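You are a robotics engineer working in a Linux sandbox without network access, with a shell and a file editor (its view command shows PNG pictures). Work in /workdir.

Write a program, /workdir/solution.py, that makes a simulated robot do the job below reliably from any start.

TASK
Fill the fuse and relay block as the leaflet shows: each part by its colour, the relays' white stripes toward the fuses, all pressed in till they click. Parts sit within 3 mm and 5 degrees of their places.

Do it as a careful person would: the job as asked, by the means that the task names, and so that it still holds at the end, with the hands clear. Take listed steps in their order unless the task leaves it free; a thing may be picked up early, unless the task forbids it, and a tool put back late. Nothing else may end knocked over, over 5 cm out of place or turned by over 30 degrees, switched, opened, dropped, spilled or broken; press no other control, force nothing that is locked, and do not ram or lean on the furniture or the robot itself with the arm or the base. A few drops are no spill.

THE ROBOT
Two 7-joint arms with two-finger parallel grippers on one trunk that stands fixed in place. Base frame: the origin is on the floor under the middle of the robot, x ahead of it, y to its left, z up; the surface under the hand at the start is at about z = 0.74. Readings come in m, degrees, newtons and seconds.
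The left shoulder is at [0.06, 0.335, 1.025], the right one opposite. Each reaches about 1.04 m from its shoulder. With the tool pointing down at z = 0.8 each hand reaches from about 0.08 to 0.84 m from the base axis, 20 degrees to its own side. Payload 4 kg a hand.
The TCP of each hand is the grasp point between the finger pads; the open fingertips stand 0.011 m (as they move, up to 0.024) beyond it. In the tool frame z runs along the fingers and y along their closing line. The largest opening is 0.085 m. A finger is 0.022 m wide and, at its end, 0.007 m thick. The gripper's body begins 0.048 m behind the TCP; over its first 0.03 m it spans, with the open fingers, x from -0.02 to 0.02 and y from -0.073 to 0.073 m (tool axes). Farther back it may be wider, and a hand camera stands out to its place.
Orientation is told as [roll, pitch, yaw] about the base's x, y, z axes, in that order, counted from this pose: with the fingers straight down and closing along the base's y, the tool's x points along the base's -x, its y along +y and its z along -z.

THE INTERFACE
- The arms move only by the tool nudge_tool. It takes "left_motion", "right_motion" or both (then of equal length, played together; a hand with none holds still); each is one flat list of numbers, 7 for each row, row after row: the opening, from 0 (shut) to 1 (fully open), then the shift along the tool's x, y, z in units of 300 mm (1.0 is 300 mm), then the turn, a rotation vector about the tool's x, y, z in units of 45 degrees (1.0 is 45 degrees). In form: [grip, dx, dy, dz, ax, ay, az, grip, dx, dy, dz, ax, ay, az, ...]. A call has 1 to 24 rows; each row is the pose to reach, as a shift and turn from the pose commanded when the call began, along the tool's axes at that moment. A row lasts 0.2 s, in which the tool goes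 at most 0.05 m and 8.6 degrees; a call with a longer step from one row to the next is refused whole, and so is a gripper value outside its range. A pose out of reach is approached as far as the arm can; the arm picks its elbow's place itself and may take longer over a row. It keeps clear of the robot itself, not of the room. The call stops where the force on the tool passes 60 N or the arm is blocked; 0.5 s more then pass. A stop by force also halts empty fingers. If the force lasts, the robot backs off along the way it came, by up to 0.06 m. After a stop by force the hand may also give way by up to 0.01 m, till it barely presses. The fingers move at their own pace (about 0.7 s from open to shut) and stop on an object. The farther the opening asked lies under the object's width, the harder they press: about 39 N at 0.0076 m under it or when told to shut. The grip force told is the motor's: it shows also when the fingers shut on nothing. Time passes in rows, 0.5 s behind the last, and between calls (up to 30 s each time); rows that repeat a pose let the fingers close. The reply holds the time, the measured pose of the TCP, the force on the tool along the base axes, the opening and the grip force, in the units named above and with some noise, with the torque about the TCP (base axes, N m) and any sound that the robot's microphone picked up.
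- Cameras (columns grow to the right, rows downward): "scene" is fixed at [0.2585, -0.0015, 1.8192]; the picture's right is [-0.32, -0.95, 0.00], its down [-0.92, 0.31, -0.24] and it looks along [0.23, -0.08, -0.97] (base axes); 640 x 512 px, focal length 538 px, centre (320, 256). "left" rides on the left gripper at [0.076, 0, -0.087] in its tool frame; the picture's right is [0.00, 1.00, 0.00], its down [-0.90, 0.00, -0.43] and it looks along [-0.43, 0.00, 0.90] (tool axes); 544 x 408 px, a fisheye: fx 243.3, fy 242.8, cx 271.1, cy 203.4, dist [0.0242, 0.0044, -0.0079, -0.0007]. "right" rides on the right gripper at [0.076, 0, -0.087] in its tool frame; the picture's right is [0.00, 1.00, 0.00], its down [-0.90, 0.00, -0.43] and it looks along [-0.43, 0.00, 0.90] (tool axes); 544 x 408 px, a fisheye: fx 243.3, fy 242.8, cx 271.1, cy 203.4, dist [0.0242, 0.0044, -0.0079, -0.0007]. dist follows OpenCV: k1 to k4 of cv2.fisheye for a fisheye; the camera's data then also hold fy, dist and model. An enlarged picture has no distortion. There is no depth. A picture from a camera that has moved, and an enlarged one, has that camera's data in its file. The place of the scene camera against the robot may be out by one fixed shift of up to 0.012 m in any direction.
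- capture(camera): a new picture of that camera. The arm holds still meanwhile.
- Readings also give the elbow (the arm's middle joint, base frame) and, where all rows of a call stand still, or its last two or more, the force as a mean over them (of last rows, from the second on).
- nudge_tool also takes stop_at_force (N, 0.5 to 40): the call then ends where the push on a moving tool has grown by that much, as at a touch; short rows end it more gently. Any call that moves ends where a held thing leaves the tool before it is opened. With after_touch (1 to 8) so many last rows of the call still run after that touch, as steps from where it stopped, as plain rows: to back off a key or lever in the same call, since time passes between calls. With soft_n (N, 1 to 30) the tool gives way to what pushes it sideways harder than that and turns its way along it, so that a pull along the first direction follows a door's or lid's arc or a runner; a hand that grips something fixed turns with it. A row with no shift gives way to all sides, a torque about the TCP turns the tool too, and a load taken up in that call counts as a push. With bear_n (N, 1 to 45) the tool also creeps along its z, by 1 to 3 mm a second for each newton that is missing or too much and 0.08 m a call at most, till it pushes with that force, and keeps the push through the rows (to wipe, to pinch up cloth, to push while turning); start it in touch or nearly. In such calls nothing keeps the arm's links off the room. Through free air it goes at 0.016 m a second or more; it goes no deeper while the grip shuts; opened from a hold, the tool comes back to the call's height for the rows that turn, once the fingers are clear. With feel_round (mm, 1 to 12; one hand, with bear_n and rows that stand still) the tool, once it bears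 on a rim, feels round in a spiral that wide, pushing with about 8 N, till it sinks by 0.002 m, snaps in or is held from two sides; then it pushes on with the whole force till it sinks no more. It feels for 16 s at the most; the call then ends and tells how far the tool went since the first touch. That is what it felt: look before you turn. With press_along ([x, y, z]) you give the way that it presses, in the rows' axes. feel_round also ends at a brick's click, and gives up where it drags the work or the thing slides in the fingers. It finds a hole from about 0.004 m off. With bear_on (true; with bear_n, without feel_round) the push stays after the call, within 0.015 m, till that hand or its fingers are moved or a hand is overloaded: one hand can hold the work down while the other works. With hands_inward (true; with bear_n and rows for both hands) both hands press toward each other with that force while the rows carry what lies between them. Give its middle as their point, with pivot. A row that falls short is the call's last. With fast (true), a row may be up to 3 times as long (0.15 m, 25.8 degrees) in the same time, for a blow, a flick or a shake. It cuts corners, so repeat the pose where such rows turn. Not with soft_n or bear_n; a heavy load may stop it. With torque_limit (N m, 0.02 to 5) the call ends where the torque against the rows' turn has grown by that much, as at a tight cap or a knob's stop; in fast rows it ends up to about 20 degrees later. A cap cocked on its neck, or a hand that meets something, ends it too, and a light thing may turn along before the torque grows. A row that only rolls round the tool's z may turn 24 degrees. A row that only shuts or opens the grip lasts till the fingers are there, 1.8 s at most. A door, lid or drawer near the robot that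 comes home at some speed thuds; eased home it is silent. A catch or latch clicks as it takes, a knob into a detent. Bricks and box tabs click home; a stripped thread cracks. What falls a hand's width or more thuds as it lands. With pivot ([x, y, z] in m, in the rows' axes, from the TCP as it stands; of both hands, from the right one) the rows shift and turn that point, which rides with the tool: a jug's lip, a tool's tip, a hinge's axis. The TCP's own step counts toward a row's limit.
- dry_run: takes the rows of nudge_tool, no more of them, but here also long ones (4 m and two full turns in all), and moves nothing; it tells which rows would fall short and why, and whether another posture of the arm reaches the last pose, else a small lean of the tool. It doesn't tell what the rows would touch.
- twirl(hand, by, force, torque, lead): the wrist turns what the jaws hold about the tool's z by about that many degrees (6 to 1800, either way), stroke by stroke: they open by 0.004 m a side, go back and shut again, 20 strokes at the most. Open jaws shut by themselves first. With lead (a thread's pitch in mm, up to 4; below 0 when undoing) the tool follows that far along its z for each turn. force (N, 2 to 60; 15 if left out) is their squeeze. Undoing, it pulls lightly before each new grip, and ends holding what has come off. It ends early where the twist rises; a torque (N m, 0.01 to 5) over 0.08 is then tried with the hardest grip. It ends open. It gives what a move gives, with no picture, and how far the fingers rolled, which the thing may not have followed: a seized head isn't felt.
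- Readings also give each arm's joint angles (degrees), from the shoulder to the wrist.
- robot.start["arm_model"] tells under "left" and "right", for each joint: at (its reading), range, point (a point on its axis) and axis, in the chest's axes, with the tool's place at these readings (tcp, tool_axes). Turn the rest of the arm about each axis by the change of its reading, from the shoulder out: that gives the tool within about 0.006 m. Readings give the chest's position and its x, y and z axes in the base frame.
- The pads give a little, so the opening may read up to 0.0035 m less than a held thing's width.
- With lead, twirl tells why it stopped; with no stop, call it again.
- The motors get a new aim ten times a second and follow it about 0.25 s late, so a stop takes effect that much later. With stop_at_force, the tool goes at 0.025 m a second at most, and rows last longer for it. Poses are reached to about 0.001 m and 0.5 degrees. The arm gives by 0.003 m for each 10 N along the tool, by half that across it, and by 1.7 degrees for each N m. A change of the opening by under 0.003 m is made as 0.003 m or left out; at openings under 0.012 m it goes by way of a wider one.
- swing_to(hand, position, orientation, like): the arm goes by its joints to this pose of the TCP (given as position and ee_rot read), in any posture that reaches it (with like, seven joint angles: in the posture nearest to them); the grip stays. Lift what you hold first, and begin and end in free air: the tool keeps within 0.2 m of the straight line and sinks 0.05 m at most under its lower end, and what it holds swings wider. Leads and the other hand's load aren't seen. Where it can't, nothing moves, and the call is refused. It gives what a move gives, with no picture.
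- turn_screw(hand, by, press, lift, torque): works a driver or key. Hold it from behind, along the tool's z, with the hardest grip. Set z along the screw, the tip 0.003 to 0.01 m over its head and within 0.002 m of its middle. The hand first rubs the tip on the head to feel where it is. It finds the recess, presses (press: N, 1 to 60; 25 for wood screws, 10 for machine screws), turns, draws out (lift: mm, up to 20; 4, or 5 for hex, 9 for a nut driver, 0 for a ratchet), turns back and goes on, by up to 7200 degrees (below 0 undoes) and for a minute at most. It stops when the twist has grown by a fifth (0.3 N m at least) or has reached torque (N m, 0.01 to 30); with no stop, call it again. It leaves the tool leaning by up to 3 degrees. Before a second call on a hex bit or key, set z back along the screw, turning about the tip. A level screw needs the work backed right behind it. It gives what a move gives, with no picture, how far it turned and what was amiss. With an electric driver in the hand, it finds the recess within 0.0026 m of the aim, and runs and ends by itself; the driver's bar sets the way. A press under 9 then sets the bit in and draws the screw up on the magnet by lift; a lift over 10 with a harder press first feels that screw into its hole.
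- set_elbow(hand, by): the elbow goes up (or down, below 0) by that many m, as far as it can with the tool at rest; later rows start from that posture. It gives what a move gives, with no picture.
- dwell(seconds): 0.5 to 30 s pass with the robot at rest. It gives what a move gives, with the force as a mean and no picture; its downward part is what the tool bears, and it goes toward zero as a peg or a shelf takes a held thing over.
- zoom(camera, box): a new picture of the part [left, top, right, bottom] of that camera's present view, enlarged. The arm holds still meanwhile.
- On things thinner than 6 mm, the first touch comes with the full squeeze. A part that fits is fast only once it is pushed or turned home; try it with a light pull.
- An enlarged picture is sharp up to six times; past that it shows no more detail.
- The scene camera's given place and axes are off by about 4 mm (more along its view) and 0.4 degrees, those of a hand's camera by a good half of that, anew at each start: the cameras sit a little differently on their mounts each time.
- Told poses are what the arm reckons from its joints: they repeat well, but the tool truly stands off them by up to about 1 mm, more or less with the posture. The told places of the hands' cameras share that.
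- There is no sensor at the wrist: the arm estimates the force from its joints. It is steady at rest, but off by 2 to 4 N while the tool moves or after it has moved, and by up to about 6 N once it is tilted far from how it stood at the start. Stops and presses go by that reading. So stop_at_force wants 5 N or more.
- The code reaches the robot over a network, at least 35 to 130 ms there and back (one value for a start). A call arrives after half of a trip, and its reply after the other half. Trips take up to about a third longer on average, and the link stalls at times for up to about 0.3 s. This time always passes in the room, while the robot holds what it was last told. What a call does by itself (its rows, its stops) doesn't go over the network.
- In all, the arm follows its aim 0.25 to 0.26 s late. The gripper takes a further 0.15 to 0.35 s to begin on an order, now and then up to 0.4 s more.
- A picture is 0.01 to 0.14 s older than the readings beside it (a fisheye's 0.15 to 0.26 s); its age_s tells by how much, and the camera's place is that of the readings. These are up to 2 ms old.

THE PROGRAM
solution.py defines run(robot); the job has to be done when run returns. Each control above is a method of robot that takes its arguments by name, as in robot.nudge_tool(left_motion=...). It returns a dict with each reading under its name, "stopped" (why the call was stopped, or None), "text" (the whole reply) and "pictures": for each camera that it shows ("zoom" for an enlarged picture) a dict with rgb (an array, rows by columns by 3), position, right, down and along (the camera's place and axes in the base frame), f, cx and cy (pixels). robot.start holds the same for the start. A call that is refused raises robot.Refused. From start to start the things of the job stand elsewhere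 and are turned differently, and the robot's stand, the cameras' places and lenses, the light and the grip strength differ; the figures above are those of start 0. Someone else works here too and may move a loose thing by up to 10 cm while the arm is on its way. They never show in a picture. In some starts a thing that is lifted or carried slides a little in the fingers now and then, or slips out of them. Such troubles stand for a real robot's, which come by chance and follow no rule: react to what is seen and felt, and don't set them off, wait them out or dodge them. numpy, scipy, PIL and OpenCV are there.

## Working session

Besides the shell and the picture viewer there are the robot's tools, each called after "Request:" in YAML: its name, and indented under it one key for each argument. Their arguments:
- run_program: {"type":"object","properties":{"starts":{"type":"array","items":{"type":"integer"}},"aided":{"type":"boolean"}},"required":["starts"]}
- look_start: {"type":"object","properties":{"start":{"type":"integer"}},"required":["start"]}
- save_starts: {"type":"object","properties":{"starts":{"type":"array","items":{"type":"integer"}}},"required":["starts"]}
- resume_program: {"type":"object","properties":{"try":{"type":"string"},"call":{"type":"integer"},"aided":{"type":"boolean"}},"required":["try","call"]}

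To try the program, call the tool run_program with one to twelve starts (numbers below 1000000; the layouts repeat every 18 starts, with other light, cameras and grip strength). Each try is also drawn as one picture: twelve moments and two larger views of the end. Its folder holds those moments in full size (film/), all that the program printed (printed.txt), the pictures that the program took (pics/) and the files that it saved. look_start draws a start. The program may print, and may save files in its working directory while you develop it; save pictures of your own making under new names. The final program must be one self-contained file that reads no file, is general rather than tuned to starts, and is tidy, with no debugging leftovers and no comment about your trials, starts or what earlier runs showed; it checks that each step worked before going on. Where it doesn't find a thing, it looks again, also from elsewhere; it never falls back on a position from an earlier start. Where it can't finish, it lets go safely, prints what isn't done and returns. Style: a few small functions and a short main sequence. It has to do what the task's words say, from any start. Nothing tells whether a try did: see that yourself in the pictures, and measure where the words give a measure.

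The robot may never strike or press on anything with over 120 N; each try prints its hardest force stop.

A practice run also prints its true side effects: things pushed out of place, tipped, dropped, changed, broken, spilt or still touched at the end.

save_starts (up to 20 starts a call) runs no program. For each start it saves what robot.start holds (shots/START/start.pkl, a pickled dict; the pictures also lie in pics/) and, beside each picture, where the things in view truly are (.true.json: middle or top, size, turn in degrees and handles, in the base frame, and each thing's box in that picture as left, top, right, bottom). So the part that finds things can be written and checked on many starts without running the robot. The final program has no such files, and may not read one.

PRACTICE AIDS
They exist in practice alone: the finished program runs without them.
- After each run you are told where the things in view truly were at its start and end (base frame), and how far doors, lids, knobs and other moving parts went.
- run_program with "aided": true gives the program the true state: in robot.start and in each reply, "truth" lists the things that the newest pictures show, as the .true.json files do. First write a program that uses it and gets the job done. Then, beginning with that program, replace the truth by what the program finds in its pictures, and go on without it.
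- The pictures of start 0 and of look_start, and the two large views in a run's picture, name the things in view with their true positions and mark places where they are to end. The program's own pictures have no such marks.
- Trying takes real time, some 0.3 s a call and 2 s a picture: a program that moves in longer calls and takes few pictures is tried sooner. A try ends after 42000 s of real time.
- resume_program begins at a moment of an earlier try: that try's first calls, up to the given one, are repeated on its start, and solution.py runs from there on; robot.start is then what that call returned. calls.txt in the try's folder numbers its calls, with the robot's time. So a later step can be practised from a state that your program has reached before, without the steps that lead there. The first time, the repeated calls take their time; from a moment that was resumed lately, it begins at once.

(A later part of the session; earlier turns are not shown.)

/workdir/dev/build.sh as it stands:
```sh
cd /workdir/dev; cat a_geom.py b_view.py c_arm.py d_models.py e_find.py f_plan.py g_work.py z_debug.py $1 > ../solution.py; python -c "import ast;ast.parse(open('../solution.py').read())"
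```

```bash
cd /workdir/dev; bash build.sh; wc -l *.py | tail -40
```

```text
    12 leaf.py
    16 m1.py
    21 m2.py
    39 m3.py
    38 m4.py
    42 m5.py
    24 m6.py
    79 measure.py
    12 mont.py
   274 p1.py
   111 p2.py
   108 p3.py
   105 p4.py
    15 pairs.py
     8 sh.py
     6 stats.py
    11 t1.py
     9 t10.py
    20 t11.py
    21 t12.py
     7 t13.py
     8 t14.py
    16 t15.py
     7 t16.py
    16 t17.py
    19 t18.py
    25 t19.py
    17 t2.py
     3 t3.py
    32 t4.py
    22 t5.py
    30 t6.py
    21 t7.py
     8 t8.py
    19 t9.py
     6 v9.py
    70 x_util.py
    18 y_drop.py
    32 z_debug.py
  3078 total
```

```bash
cd /workdir/dev; cat a_geom.py b_view.py
```

```text
import copy
import functools
import itertools

import cv2
import numpy as np
from scipy.optimize import least_squares, linear_sum_assignment
from scipy.spatial import ConvexHull
from scipy.spatial.transform import Rotation
from scipy.special import expit

X, Y, Z = np.eye(3)


# ---------------------------------------------------------------- geometry

def unit(v):
    return v / np.linalg.norm(v, axis=-1, keepdims=True)


def turn(axis, degrees):
    return Rotation.from_rotvec(np.radians(degrees) * np.asarray(axis, float)).as_matrix()


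def pose(rotation=np.eye(3), place=(0, 0, 0)):
    T = np.eye(4)
    T[:3, :3], T[:3, 3] = rotation, place
    return T


def inverse(T):
    return np.linalg.inv(T)


def shifted(T, by):
    return pose(T[:3, :3], T[:3, 3] + by)


def apply(T, points):
    """Points moved by a pose, or by each of many."""
    return points @ np.swapaxes(T[..., :3, :3], -1, -2) + (T[:3, 3] if T.ndim == 2 else T[..., None, :3, 3])


def gap(A, B):
    """Shift (m) and turn (rotation vector, degrees) that take pose A to pose B, in the base axes."""
    return B[:3, 3] - A[:3, 3], Rotation.from_matrix(B[:3, :3] @ A[:3, :3].T).as_rotvec(degrees=True)


def line(A, B, count=400):
    """Poses evenly spaced from A to B."""
    shift, twist = (np.outer(np.linspace(0, 1, count), change) for change in gap(A, B))
    path = np.tile(A, (count, 1, 1))
    path[:, :3, :3] = Rotation.from_rotvec(twist, degrees=True).as_matrix() @ A[:3, :3]
    path[:, :3, 3] += shift
    return path


def box(x, y, z, paint='body', cut=0.0, cuts='xy xz yz'):
    """A convex solid as (planes, paint). Sides are half sizes or ranges in mm; `cuts` names the chamfered edges."""
    spans = [(-s, s) if np.isscalar(s) else sorted(s) for s in (x, y, z)]
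    faces = {(name, sign): np.append(sign * axis, sign * span[sign > 0])
             for name, axis, span in zip('xyz', np.eye(3), spans) for sign in (-1, 1)}
    planes = list(faces.values())
    for pair in cuts.split() if cut else ():
        for a, b in itertools.product((-1, 1), (-1,) if pair.endswith('-') else (-1, 1)):
            planes.append((faces[pair[0], a] + faces[pair[1], b] - [0, 0, 0, cut]) / np.sqrt(2))
    return np.array(planes) * [1, 1, 1, 0.001], paint


def placed(solid, T):
    normals = solid[0][:, :3] @ T[:3, :3].T
    return np.column_stack([normals, solid[0][:, 3] + normals @ T[:3, 3]]), solid[1]


def outside(planes, points):
    """How far points lie outside a convex solid (a lower bound; below zero inside)."""
    return (points @ planes[:, :3].T - planes[:, 3]).max(-1)


def clip(planes, origins, directions):
    """Where lines enter and leave a convex solid."""
    rate = directions @ planes[:, :3].T
    room = planes[:, 3] - origins @ planes[:, :3].T + 1e-9
    reach = room / np.where(np.abs(rate) < 1e-9, 1e-12, rate)
    leaving = rate > -1e-9
    return np.where(leaving, -np.inf, reach).max(-1), np.where(leaving, reach, np.inf).min(-1)


def edges_of(planes):
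    """The edges of a convex solid: both ends and the two faces' normals."""
    i, j = np.triu_indices(len(planes), 1)
    meet = np.abs((planes[i, :3] * planes[j, :3]).sum(1)) < 0.999
    a, b = planes[i[meet]], planes[j[meet]]
    along = unit(np.cross(a[:, :3], b[:, :3]))
    heights = np.column_stack([a[:, 3], b[:, 3], np.zeros(len(a))])
    origin = np.linalg.solve(np.stack([a[:, :3], b[:, :3], along], 1), heights[..., None])[..., 0]
    first, last = clip(planes, origin, along)
    real = last - first > 1e-5
    ends = [origin[real] + t[real, None] * along[real] for t in (first, last)]
    return ends[0], ends[1], a[real, :3], b[real, :3]


def hidden(solids, points, eye):
    rays = eye - points
    blocked = np.zeros(len(points), bool)
    for planes, _ in solids:
        first, last = clip(planes, points, rays)
        blocked |= (np.minimum(last, 1) - np.maximum(first, 0)) * np.linalg.norm(rays, axis=1) > 5e-5
    return blocked


def clearance(moving, poses, fixed, enough=0.006):
    """The least gap between boxes carried in each of many poses and fixed boxes; below zero where they overlap."""
    def measures(solids):
        planes = np.array([planes[:6] for planes, _ in solids])
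        axes, high, low = planes[:, 1::2, :3], planes[:, 1::2, 3], -planes[:, ::2, 3]
        return axes, np.einsum('ni,nij->nj', (high + low) / 2, axes), (high - low) / 2
    own_axes, own_centres, own_halves = measures(moving)
    centres, gaps = apply(poses, own_centres), np.full(len(poses), enough)
    reach, flat = np.linalg.norm(own_halves, axis=1) + enough, centres.reshape(-1, 3)
    for axes, centre, half in zip(*measures(fixed)):
        offsets = ((flat - centre) @ axes.T).reshape(centres.shape)
        k, j = np.nonzero(((np.abs(offsets) - half).clip(0) ** 2).sum(2) < reach ** 2)
        turned = own_axes[j] @ poses[k, :3, :3].transpose(0, 2, 1) @ axes.T
        crossed = np.cross(turned[:, :, None], np.eye(3)).reshape(-1, 9, 3)
        ways = np.concatenate([turned, np.broadcast_to(np.eye(3), turned.shape), unit(crossed + 1e-9)], 1)
        spans = np.abs(ways) @ half + (np.abs(ways @ turned.transpose(0, 2, 1)) * own_halves[j, None]).sum(2)
        np.minimum.at(gaps, k, (np.abs((ways * offsets[k, j, None]).sum(2)) - spans).max(1))
    return gaps


class Shape:
    """A union of convex solids stacked along z, with points sampled along its edges."""

    def __init__(self, solids, step=0.0015):
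        self.solids = solids
        found = [edges_of(planes) for planes, _ in solids]
        self.hulls = [np.unique(np.concatenate(edges[:2]).round(6), axis=0) for edges in found]
        self.corners = np.concatenate(self.hulls)
        self.radius = np.linalg.norm(self.corners, axis=1).max()
        self.paints = list(dict.fromkeys(paint for _, paint in solids))
        sharp = [edges for edges, (_, paint) in zip(found, solids) if paint != 'wires']
        a, b, n1, n2 = (np.concatenate(column) for column in zip(*sharp))
        counts = (np.linalg.norm(b - a, axis=1) / step - 0.4).astype(int).clip(0)
        edge = np.repeat(np.arange(len(a)), counts)
        share = np.concatenate([(np.arange(n) + 1) / (n + 1) for n in counts])
        self.points = a[edge] + share[:, None] * (b - a)[edge]
        self.tangents = unit(b - a)[edge]
        self.normals = n1[edge], n2[edge]

    def seen_from(self, eye):
        """The edge points that show from a place in the shape's frame, and which of them are on an outline."""
        rays = unit(eye - self.points)
        facing = [(n * rays).sum(1) > 0.03 for n in self.normals]
        index = np.flatnonzero(facing[0] | facing[1])
        index = index[~hidden(self.solids, self.points[index], eye)]
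        return index, (facing[0] != facing[1])[index]


# ---------------------------------------------------------------- pictures

class View:
    """An undistorted picture with its camera's pose (x right, y down, z along)."""

    def __init__(self, picture):
        axes = np.column_stack([picture[name] for name in ('right', 'down', 'along')])
        self.told = pose(Rotation.from_matrix(axes).as_matrix(), picture['position'])
        self.adjust(np.eye(4))
        self.f, self.centre = picture['f'], np.array([picture['cx'], picture['cy']]) - 0.5
        tone = np.log(cv2.GaussianBlur(picture['rgb'].astype(np.float32), (0, 0), 0.8) + 25)
        self.image, self.size, self.blockers = (1e4 * tone).astype(np.uint16), np.array(tone.shape[1::-1]), []
        plain = tone[::4, ::4].reshape(-1, 3)
        plain = plain[np.ptp(plain, axis=1) < max(0.2, np.percentile(np.ptp(plain, axis=1), 5))]
        self.white = np.median(plain[plain[:, 1] >= np.percentile(plain[:, 1], 40)], 0)

    def adjust(self, mount, white=None):
        """Corrects for how the camera truly sits and for the tone that the table usually has in it."""
        self.pose = self.told @ mount
        self.eye = self.pose[:3, 3]
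        if white is not None:
            self.white = white + np.clip(self.white[1] - white[1], -0.1, 0.1)

    def past(self, solids):
        """The same view, with what these solids hide left out."""
        view = copy.copy(self)
        view.blockers = self.blockers + solids
        return view

    def project(self, points):
        local = (points - self.eye) @ self.pose[:3, :3]
        return self.centre + self.f * local[..., :2] / np.maximum(local[..., 2:], 1e-3)

    def rays(self, pixels):
        flat = (pixels - self.centre) / self.f
        return unit(np.concatenate([flat, np.ones_like(flat[..., :1])], -1) @ self.pose[:3, :3].T)

    def scale(self, points):
        """Pixels for a metre at these points."""
        return self.f / np.maximum((points - self.eye) @ self.pose[:3, 2], 1e-3)

    def shows(self, points, border=3):
        pixels = self.project(points)
        inside = ((pixels > border) & (pixels < self.size - 1 - border)).all(-1)
        inside[inside] = ~hidden(self.blockers, points[inside], self.eye)
        return inside

    def sample(self, pixels):
        flat = pixels.reshape(len(pixels), -1, 2).astype(np.float32)
        values = cv2.remap(self.image, flat, None, cv2.INTER_LINEAR, borderMode=cv2.BORDER_REPLICATE)
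        return values.reshape(*pixels.shape[:-1], 3) * np.float32(1e-4) - self.white

    def tones(self, points):
        return self.sample(self.project(points))

    def colours(self, points):
        """Red over green, blue over green and brightness at these points, as logarithms against the table's."""
        red, green, blue = np.moveaxis(self.tones(points), -1, 0)
        return np.stack([red - green, blue - green, np.maximum(np.maximum(red, green), blue)], -1)


def find_edges(view, points, tangents, reach):
    """Searches across model edges for steps in colour.

    Gives the way across each edge, the step's distance along it (m) and how clear it is (0 to 1)."""
    pixels, scale = view.project(points), view.scale(points)
    along = unit(view.project(points + 1e-4 * tangents) - pixels + 1e-9)
    across = along[:, ::-1] * [-1, 1]
    half = int(2.5 * reach * np.median(scale)) + 4
    steps = np.arange(-half, half + 1)
    grid = (pixels[:, None, None] + steps[:, None, None] * across[:, None, None]
            + np.array([-3, -1.5, 0, 1.5, 3])[:, None] * along[:, None, None])
    profile = view.sample(grid).mean(2)
    slope = np.linalg.norm(profile[:, 2:] - profile[:, :-2], axis=2)
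    before, peak, after = slope[:, :-2], slope[:, 1:-1], slope[:, 2:]
    place = (steps[2:-2] + 0.5 * (after - before) / np.maximum(2 * peak - before - after, 1e-6)) / scale[:, None]
    clear = np.where((peak >= before) & (peak > after), peak ** 2 / (peak ** 2 + 0.07 ** 2), 0)
    best = (clear * np.exp(-0.5 * (place / reach) ** 2)).argmax(1)[:, None]
    offset, clear = (np.take_along_axis(a, best, 1)[:, 0] for a in (place, clear))
    ways = across @ view.pose[:3, :2].T
    ways -= ((across * (pixels - view.centre)).sum(1) / view.f)[:, None] * view.pose[:3, 2]
    return ways, np.where(clear > 0, offset, 0), clear


def pulls(shape, T, view, reach):
    """Weighted equations for the small motion (see `lever`) that takes a shape onto its edges in one picture."""
    points, outline, ways, offset, clear = match(shape, T, view, reach)
    weight = np.sqrt(clear * np.where(outline, 1, 0.5) / (1 + (offset / reach / 0.6) ** 2)) / (0.0001 + reach / 2)
    return np.hstack([ways, np.cross(points, ways)]) * weight[:, None], offset * weight


def lever(T):
    """Turns a small shift (m) and turn (degrees) in a frame's axes into a motion about the base's origin."""
    R = np.radians(T[:3, :3])
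    return np.block([[T[:3, :3], np.cross(T[:3, 3], R.T).T], [np.zeros((3, 3)), R]])


def motion(step):
    return pose(Rotation.from_rotvec(step[3:6], degrees=True).as_matrix(), step[:3])


def solve(equations, slack, drift):
    """The least-squares step, for unknowns that have drifted from their first values and are held to them by `slack`."""
    rows, sides = zip(*equations, (np.diag(1 / np.array(slack)), -np.array(drift) / slack))
    return np.linalg.lstsq(np.vstack(rows) * slack, np.concatenate(sides), rcond=None)[0] * slack


def fit(shape, T, views, reaches, slack=(0.01,) * 3 + (20,) * 3, axes=np.eye(3)):
    """Moves a shape onto its edges in the pictures. `slack` is how far it may go along and about `axes` (m, degrees)."""
    drift = np.zeros(6 + 3 * len(views))
    slack = np.append(slack, np.full(3 * len(views), 0.0002 if len(views) > 1 else 1e-6))
    for reach in reaches:
        frame, equations = pose(axes, T[:3, 3]), []
        for view, own in zip(views, np.eye(len(views))):
            rows, sides = pulls(shape, T, view, reach)
            equations.append((np.hstack([rows @ lever(frame), np.kron(own, rows[:, :3])]), sides))
        step = solve(equations, slack, drift)
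        drift[:6] += step[:6]
        T = frame @ motion(step) @ inverse(frame) @ T
    return T


def match(shape, T, view, reach):
    index, outline = shape.seen_from(apply(inverse(T), view.eye))
    shown = view.shows(apply(T, shape.points[index]))
    points = apply(T, shape.points[index[shown]])
    if not len(points):
        return points, np.zeros(0, bool), points, np.zeros(0), np.zeros(0)
    return points, outline[shown], *find_edges(view, points, shape.tangents[index[shown]] @ T[:3, :3].T, reach)


def agreement(shape, T, views, reach=0.0004):
    """The share of the shape's visible outline that lies on edges in the pictures."""
    found = [match(shape, T, view, reach) for view in views]
    marks = np.concatenate([(clear * np.exp(-0.5 * (offset / reach) ** 2))[outline] for _, outline, _, offset, clear in found])
    return marks.sum() / max(len(marks), 20)
```

```bash
cd /workdir/dev; cat c_arm.py d_models.py
```

```text
# ---------------------------------------------------------------- the arms

POINTING_DOWN = np.diag([-1.0, 1.0, -1.0])
WIDEST = 0.0852
PLANNED, NEEDED = 7, 4  # degrees to spare in each joint


class Trouble(Exception):
    """A step did not work."""


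def upright(yaw, place, tilt=0):
    """A pose of the tool that points down, or leans toward its camera's side."""
    return pose(turn(Z, yaw) @ turn(Y, -tilt) @ POINTING_DOWN, place)


def spin(axis, angles):
    """Turns about one axis by many angles (radians)."""
    cross, angles = np.cross(np.eye(3), axis), angles[..., None, None]
    return np.eye(3) + np.sin(angles) * cross + (1 - np.cos(angles)) * (cross @ cross)


class Chain:
    """The kinematics of one arm."""

    def __init__(self, model, chest):
        self.at, self.limits = np.array(model['at']), np.array(model['range'])
        self.points, self.axes = apply(chest, np.array(model['point'])), np.array(model['axis']) @ chest[:3, :3].T
        self.tool = chest @ pose(np.array(model['tool_axes']).T, model['tcp'])
        joints, straight = self.forward(np.zeros((1, 7)))
        self.shoulder = joints[0, 1]
        self.lengths = np.diff(np.append(joints[0, 1::2, 2], straight[0, 2, 3]))
        self.straight = straight[0, :3, :3]
        self.side = -np.sign(self.axes[0, 2])

    def forward(self, angles):
        """The joints' places and the tool's pose for each row of joint angles."""
        T, joints = np.tile(np.eye(4), (len(angles), 1, 1)), []
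        for point, axis, change in zip(self.points, self.axes, np.radians(angles - self.at).T):
            joints.append(T[:, :3, :3] @ point + T[:, :3, 3])
            link = np.tile(np.eye(4), (len(angles), 1, 1))
            link[:, :3, :3] = spin(unit(axis), change)
            link[:, :3, 3] = point - link[:, :3, :3] @ point
            T = T @ link
        return np.stack(joints, 1), T @ self.tool

    def postures(self, poses, margin=NEEDED):
        """Joint angles that reach each pose, one row for each swivel of the elbow, and how awkward each is."""
        upper, fore, hand = self.lengths
        span = (poses[:, :3, 3] - hand * poses[:, :3, 2] - self.shoulder)[:, None]
        distance, way = np.linalg.norm(span, axis=2, keepdims=True), unit(span)
        foot = ((upper ** 2 - fore ** 2 + distance ** 2) / (2 * distance)).clip(-upper, upper)
        swivel, up = np.radians(np.arange(-50, 51, 10))[:, None], unit(Z - way[..., 2:] * way)
        elbow = foot * way + np.sqrt(upper ** 2 - foot ** 2) * (np.cos(swivel) * up + np.sin(swivel) * np.cross(way, up))
        R, angles = np.eye(3), []
        for link in (elbow, span - elbow, poses[:, None, :3, 2]):
            x, y, z = np.moveaxis((unit(link)[..., None, :] @ R)[..., 0, :], -1, 0)
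            angles += [np.arctan2(y, x), np.arccos(z.clip(-1, 1))]
            R = R @ spin(Z, angles[-2]) @ spin(Y, angles[-1])
        roll = np.swapaxes(R, -1, -2) @ poses[:, None, :3, :3] @ self.straight.T
        angles.append(np.arctan2(roll[..., 1, 0], roll[..., 0, 0]))
        angles = np.degrees(np.stack(angles, -1)) * [-self.side, 1, self.side, 1, self.side, 1, self.side]
        room = np.minimum(angles - self.limits[:, 0], self.limits[:, 1] - angles)
        room[..., 3] *= 1.5
        room[..., [3, 5]] = np.minimum(room[..., [3, 5]], angles[..., [3, 5]] - 12)
        cost = swivel[:, 0] ** 2 + 2 * ((1 - room / 30).clip(0) ** 2).sum(-1)
        return angles, np.where(room.min(-1) > margin, cost, np.inf)

    def strain(self, poses, lift, margin=PLANNED):
        """How awkward it is to reach each pose and to rise from it."""
        (low, cost), (high, more) = self.postures(poses, margin), self.postures(pose(place=lift * Z) @ poses, margin)
        return np.where(np.abs(high - low).max(-1) < 70, np.maximum(cost, more), np.inf).min(1)

    def reaches(self, T):
        return np.isfinite(self.postures(T[None])[1]).any()

    def posture(self, T):
        angles, cost = self.postures(T[None])
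        return angles[0, cost.argmin()]


class Arm:
    """One arm with its gripper and camera."""

    def __init__(self, robot, name):
        self.robot, self.name = robot, name
        start = robot.start
        self.chain = Chain(start['arm_model'][name], pose(np.array(start['chest axes']).T, start['chest position']))
        self.side, self.lens = self.chain.side, start['pictures'][name]
        self.opening, self.mount, self.white, self.clicks = WIDEST, np.eye(4), None, 0
        self.read(start)
        self.camera = inverse(self.pose) @ View(self.lens).pose
        self.home = upright(-90 * self.side, (0.45, 0.5 * self.side, 1.0))

    def read(self, reply):
        def reading(what):
            return np.array(reply[f'{self.name}_{what}'])
        self.pose = pose(Rotation.from_euler('xyz', reading('ee_rot'), degrees=True).as_matrix() @ POINTING_DOWN,
                         reading('position'))
        self.angles, self.force, self.width = reading('joint angles'), reading('contact_force'), reading('grip_width')
        self.elbow = reading('elbow')
        self.lowest = min(getattr(self, 'lowest', 9), self.elbow[2])  # DEBUG
        self.clicks += any(sound in str(reply.get('heard')) for sound in ('snap', 'click'))
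        self.reply = reply
        heard(self, reply)
        return reply.get('stopped')

    def holds(self):
        return self.opening == 0 and self.width > 0.003

    def contorted(self):
        return min(self.angles[1], self.angles[5]) < 0

    def at(self, T, reach=0.004, angle=3):
        shift, twist = gap(self.pose, T)
        return np.linalg.norm(shift) < reach and np.linalg.norm(twist) < angle

    def play(self, steps, **options):
        """Runs rows given as (shift, turn) in the base axes; gives the reason if it was stopped."""
        R = self.pose[:3, :3]
        rows = [[self.opening / WIDEST, *(shift @ R / 0.3), *(twist @ R / 45)] for shift, twist in steps]
        return self.read(self.robot.nudge_tool(**{f'{self.name}_motion': np.ravel(rows).tolist()}, **options))

    def follow(self, path, pace=0.04, **options):
        """Goes along a dense path of poses, easing out at the end; gives the reason if it was stopped."""
        turns = Rotation.from_matrix(path[1:, :3, :3] @ path[:-1, :3, :3].transpose(0, 2, 1)).magnitude()
        lengths = np.maximum(np.linalg.norm(np.diff(path[:, :3, 3], axis=0), axis=1) / pace, np.degrees(turns) / 7)
        run = np.append(0, np.cumsum(lengths + 1e-9))
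        count = int(run[-1]) + 1
        marks = np.append(np.arange(1, count), [count - 0.3, count, count]) / count * run[-1]
        rows = path[np.searchsorted(run, marks - 1e-12).clip(0, len(path) - 1)]
        for batch in np.array_split(rows, (len(rows) + 21) // 22):
            steps = [gap(self.pose, T) for T in batch]
            if np.linalg.norm(steps[0][0]) > 0.049 or np.linalg.norm(steps[0][1]) > 8.5:
                return 'fell behind'
            stopped = self.play(steps, **options)
            if stopped:
                return stopped

    def move(self, goal, **options):
        return self.follow(line(self.pose, goal), **options)

    def settle(self, goal):
        """A short move that is repeated until it is exact."""
        for _ in range(3):
            if self.at(goal, 0.06, 25) and not self.at(goal, 0.0004, 0.35):
                self.move(goal, pace=0.01)
        if not self.at(goal, 0.002, 2):
            raise Trouble('the hand is not where it should be')

    def rise(self, height, pace=0.015):
        return self.move(shifted(self.pose, height * Z), pace=pace)

    def route(self, start, goal, via):
        """A path on which the hand turns the way that its joints allow: straight through `via`, or as the joints go."""
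        share = np.linspace(0, 1, 1000)
        path = self.chain.forward(self.angles + share[:, None] * (self.chain.posture(goal) - self.angles))[1]
        shift, twist = (np.outer(1 - share, a) + np.outer(share, b) for a, b in zip(gap(path[0], start), gap(path[-1], goal)))
        path[:, :3, :3] = Rotation.from_rotvec(twist, degrees=True).as_matrix() @ path[:, :3, :3]
        path[:, :3, 3] += shift
        if via is not None:
            places = np.array([start[:3, 3], *via, goal[:3, 3]])
            run = np.append(0, np.cumsum(np.linalg.norm(np.diff(places, axis=0), axis=1) + 1e-6))
            path[:, :3, 3] = np.column_stack([np.interp(share * run[-1], run, column) for column in places.T])
        path[:, 2, 3] = path[:, 2, 3].clip(min(start[2, 3], goal[2, 3]))
        return path

    def swing(self, goal):
        tilt = Rotation.from_matrix(goal[:3, :3] @ POINTING_DOWN).as_euler('xyz', degrees=True)
        return self.read(self.robot.swing_to(hand=self.name, position=goal[:3, 3].tolist(), orientation=tilt.tolist(),
                                             like=self.chain.posture(goal).tolist()))

    def grip(self, opening):
        opening = float(np.clip(opening, 0, WIDEST))
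        if opening != self.opening:
            self.opening = opening
            self.play([(np.zeros(3), np.zeros(3))] * 2)

    def bear(self, newtons, shifts, **options):
        """Presses straight down with a force, while going through these sideways shifts."""
        steps = [(shift, np.zeros(3)) for shift in shifts]
        return self.play(steps, bear_n=newtons, press_along=(-self.pose[2, :3]).tolist(), **options)

    def push(self, newtons, calm):
        """Presses straight down with a force. The arm bends outward under load, so it is drawn back to match.

        `calm` is the force that was read before the touch."""
        outward = unit((self.pose[:3, 3] - self.chain.shoulder) * [1, 1, 0])
        shift = 0.0004 * (self.force - calm) * [1, 1, 0] - 0.00022 * (newtons - self.force[2]) * outward
        return self.bear(newtons, np.outer([0.3, 0.6, 0.85, 1, 1, 1], shift))

    def ease(self, calm):
        """Takes the push off, so that the hand does not jump when it comes free."""
        if self.force[2] > calm[2] + 5:
            self.push(float(np.clip(calm[2] + 3, 3, 8)), calm)

    def look(self, centre, radius):
        """An enlarged picture of the space round a place."""
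        local = apply(inverse(self.pose @ self.camera), centre + radius * np.vstack([np.eye(3), -np.eye(3)]))
        aside = np.hypot(local[:, 0], local[:, 1]) + 1e-9
        angle = np.arctan2(aside, local[:, 2])
        bent = angle * np.polyval(np.append(self.lens['dist'][::-1], 1), angle ** 2)
        pixels = local[:, :2] * (self.lens['f'] * bent / aside)[:, None] + [self.lens['cx'], self.lens['cy']]
        size = self.lens['rgb'].shape[1::-1]
        low, high = np.clip(pixels.min(0), 0, np.subtract(size, 30)), np.clip(pixels.max(0), 30, size)
        reply = self.robot.zoom(camera=self.name, box=[int(v) for v in (*low, *high + 0.99)])
        heard(self, reply)
        view = View(reply['pictures']['zoom'])
        view.adjust(self.mount, self.white)
        view.blockers = [placed(solid, self.pose) for solid in hand_solids(self.width)[:7]]
        return view


# ---------------------------------------------------------------- the things (sizes in mm)

def around(centre, half):
    return centre - half, centre + half


TABLE, TRAY_TOP, BLOCK_TOP = 0.74, 0.758, 0.785
RELAY_PINS = [(8.4, 0, False), (-7.5, 0, True), (0, 8.4, True), (0, -8.4, True)]
SHAPES = {
    'relay': Shape([box(14, 14, 13.5, cut=1.5),
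                    box((-12.2, -7.5), 11.8, (13.5, 13.8), 'white'), box((-4.4, 12.2), 8.8, (13.5, 13.8), 'label'),
                    *[box(around(x, 3.2 if lengthwise else 0.4), around(y, 0.4 if lengthwise else 3.2), (-24.5, -13.5),
                          'brass', 1.2, 'xz-' if lengthwise else 'yz-') for x, y, lengthwise in RELAY_PINS]]),
    'blade': Shape([box(13.5, 3.75, (-11, 8), cut=0.8), box(14.6, 4.65, (7, 11), cut=0.8),
                    box(7, 3.5, (11, 11.3), 'label'),
                    *[box(around(x, 4), 0.4, (-23, -11), 'steel', 1.3, 'xz-') for x in (-8, 8)]]),
    'cartridge': Shape([box(7.55, 9.05, 14.55, cut=1.3, cuts='xz- yz-'), box(4, 6, (14.55, 14.95), 'label')]),
    'plug': Shape([box(18, 10, 13, cut=2), box(11, 6.1, (-25, -13), cut=1.3, cuts='xz- yz-'),
                   *[box(around(x, 1.8), 6, (13, 28), 'wires') for x in (-9.3, 0, 9.3)]]),
}
SOCKETS = {
    'relay': [(56, 92 - 46 * k) for k in range(5)],
    'blade': [(0, 95 - 38 * k) for k in range(6)],
    'cartridge': [(-54, 92 - 46 * k) for k in range(5)],
    'plug': [(40, -143), (-40, -143)],
}
PLAN = {
    'relay': ['black', 'blue', 'grey', 'black', 'blue'],
    'blade': ['yellow', 'red', 'green', 'orange', 'yellow', 'blue'],
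    'cartridge': ['green', 'pink', 'yellow', 'pink', 'red'],
    'plug': ['white', 'brown'],
}


def block_face():
    def patch(x, y, long, wide, layer, paint):
        return box(around(x, long), around(y, wide), (0.01 * layer - 0.01, 0.01 * layer), paint)
    pads = {'relay': (15, 15), 'blade': (15.1, 6.1), 'cartridge': (13.05, 13.05), 'plug': (15.55, 15.55)}
    solids = [box(85, (-169, 120.5), (-0.1, 0))]
    solids += [patch(*place, *pads[kind], 2, 'pad') for kind in SOCKETS for place in SOCKETS[kind]]
    solids += [patch(x + dx, y + dy, *((3.8, 1.3) if lengthwise else (1.3, 3.8)), 4, 'body')
               for x, y in SOCKETS['relay'] for dx, dy, lengthwise in RELAY_PINS]
    solids += [patch(x + dx, y, 4.7, 1.3, 4, 'body') for x, y in SOCKETS['blade'] for dx in (-8, 8)]
    return Shape(solids, step=0.003)


LEAN = pose(turn(Y, 30))
SHAPES.update(block=block_face(), tray=Shape([box(85, 85, (-18, 0))], step=0.005),
              leaflet=Shape([placed(box((0, 0.1), *sides), LEAN) for sides in (
                  (210, (2, 8)), ((-210, -204), (8, 60)), ((204, 210), (8, 60)))], step=0.004))
BODIES = {
    'relay': [box(14, 14, 13.5), box((-11, 9), 9, (-24.5, -13.5))],
    'blade': [box(14.2, 4.4, 11), box(12, 0.5, (-23, -11))],
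    'cartridge': [box(7.55, 9.05, 14.55)],
    'plug': [box(18, 10, 13), box(11, 6.1, (-25, -13)), box(11, 6, (13, 28))],
    'block': [box(85, (-169, 121), (-45, 0)), box(88, (-160, 112), (-45, -4)),
              *[box(around(x, 10), (-186, 138), (-45, -40)) for x in (-50, 50)],
              *[box(around(x, 5.5), (-183, 135), (-45, -35)) for x in (-50, 50)]],
    'tray': [box(85, 85, (-18, 0))],
    'leaflet': [placed(box((-4, 8), 215, (0, 302)), LEAN), box((0, 195), 215, (0, 4))],
}


def tip_reach(width):
    """How far the fingertips stand beyond the TCP at an opening (m)."""
    return 0.024 - 0.057 + np.sqrt(0.057 ** 2 - (width / 2 - 0.0063) ** 2)


def hand_solids(width, spread=0.0):
    """Boxes round the gripper, with the fingers anywhere between an opening and `spread` wider on each side."""
    half, tip, more = 500 * width, 1000 * tip_reach(width), 1000 * spread
    fingers = [box(x, (side * (half + y[0]), side * (half + y[1] + more)), (tip + z[0], tip + z[1]))
               for x, y, z in [(11, (0, 7.5), (-37.5, 0)), (7.5, (7.5, 14.5), (-38, -4)), (14, (0, 32), (-60, -37))]
               for side in (-1, 1)]
    return fingers + [box(19.5, 68, (-90, -35)), box(41, 41, (-190, -75)), box(45, 45, (-370, -190)),
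                      box((38, 103), 17, (-122, -82)), box((-58, -30), 19, (-127, -82)), box((0, 80), 48, (-170, -140))]
```

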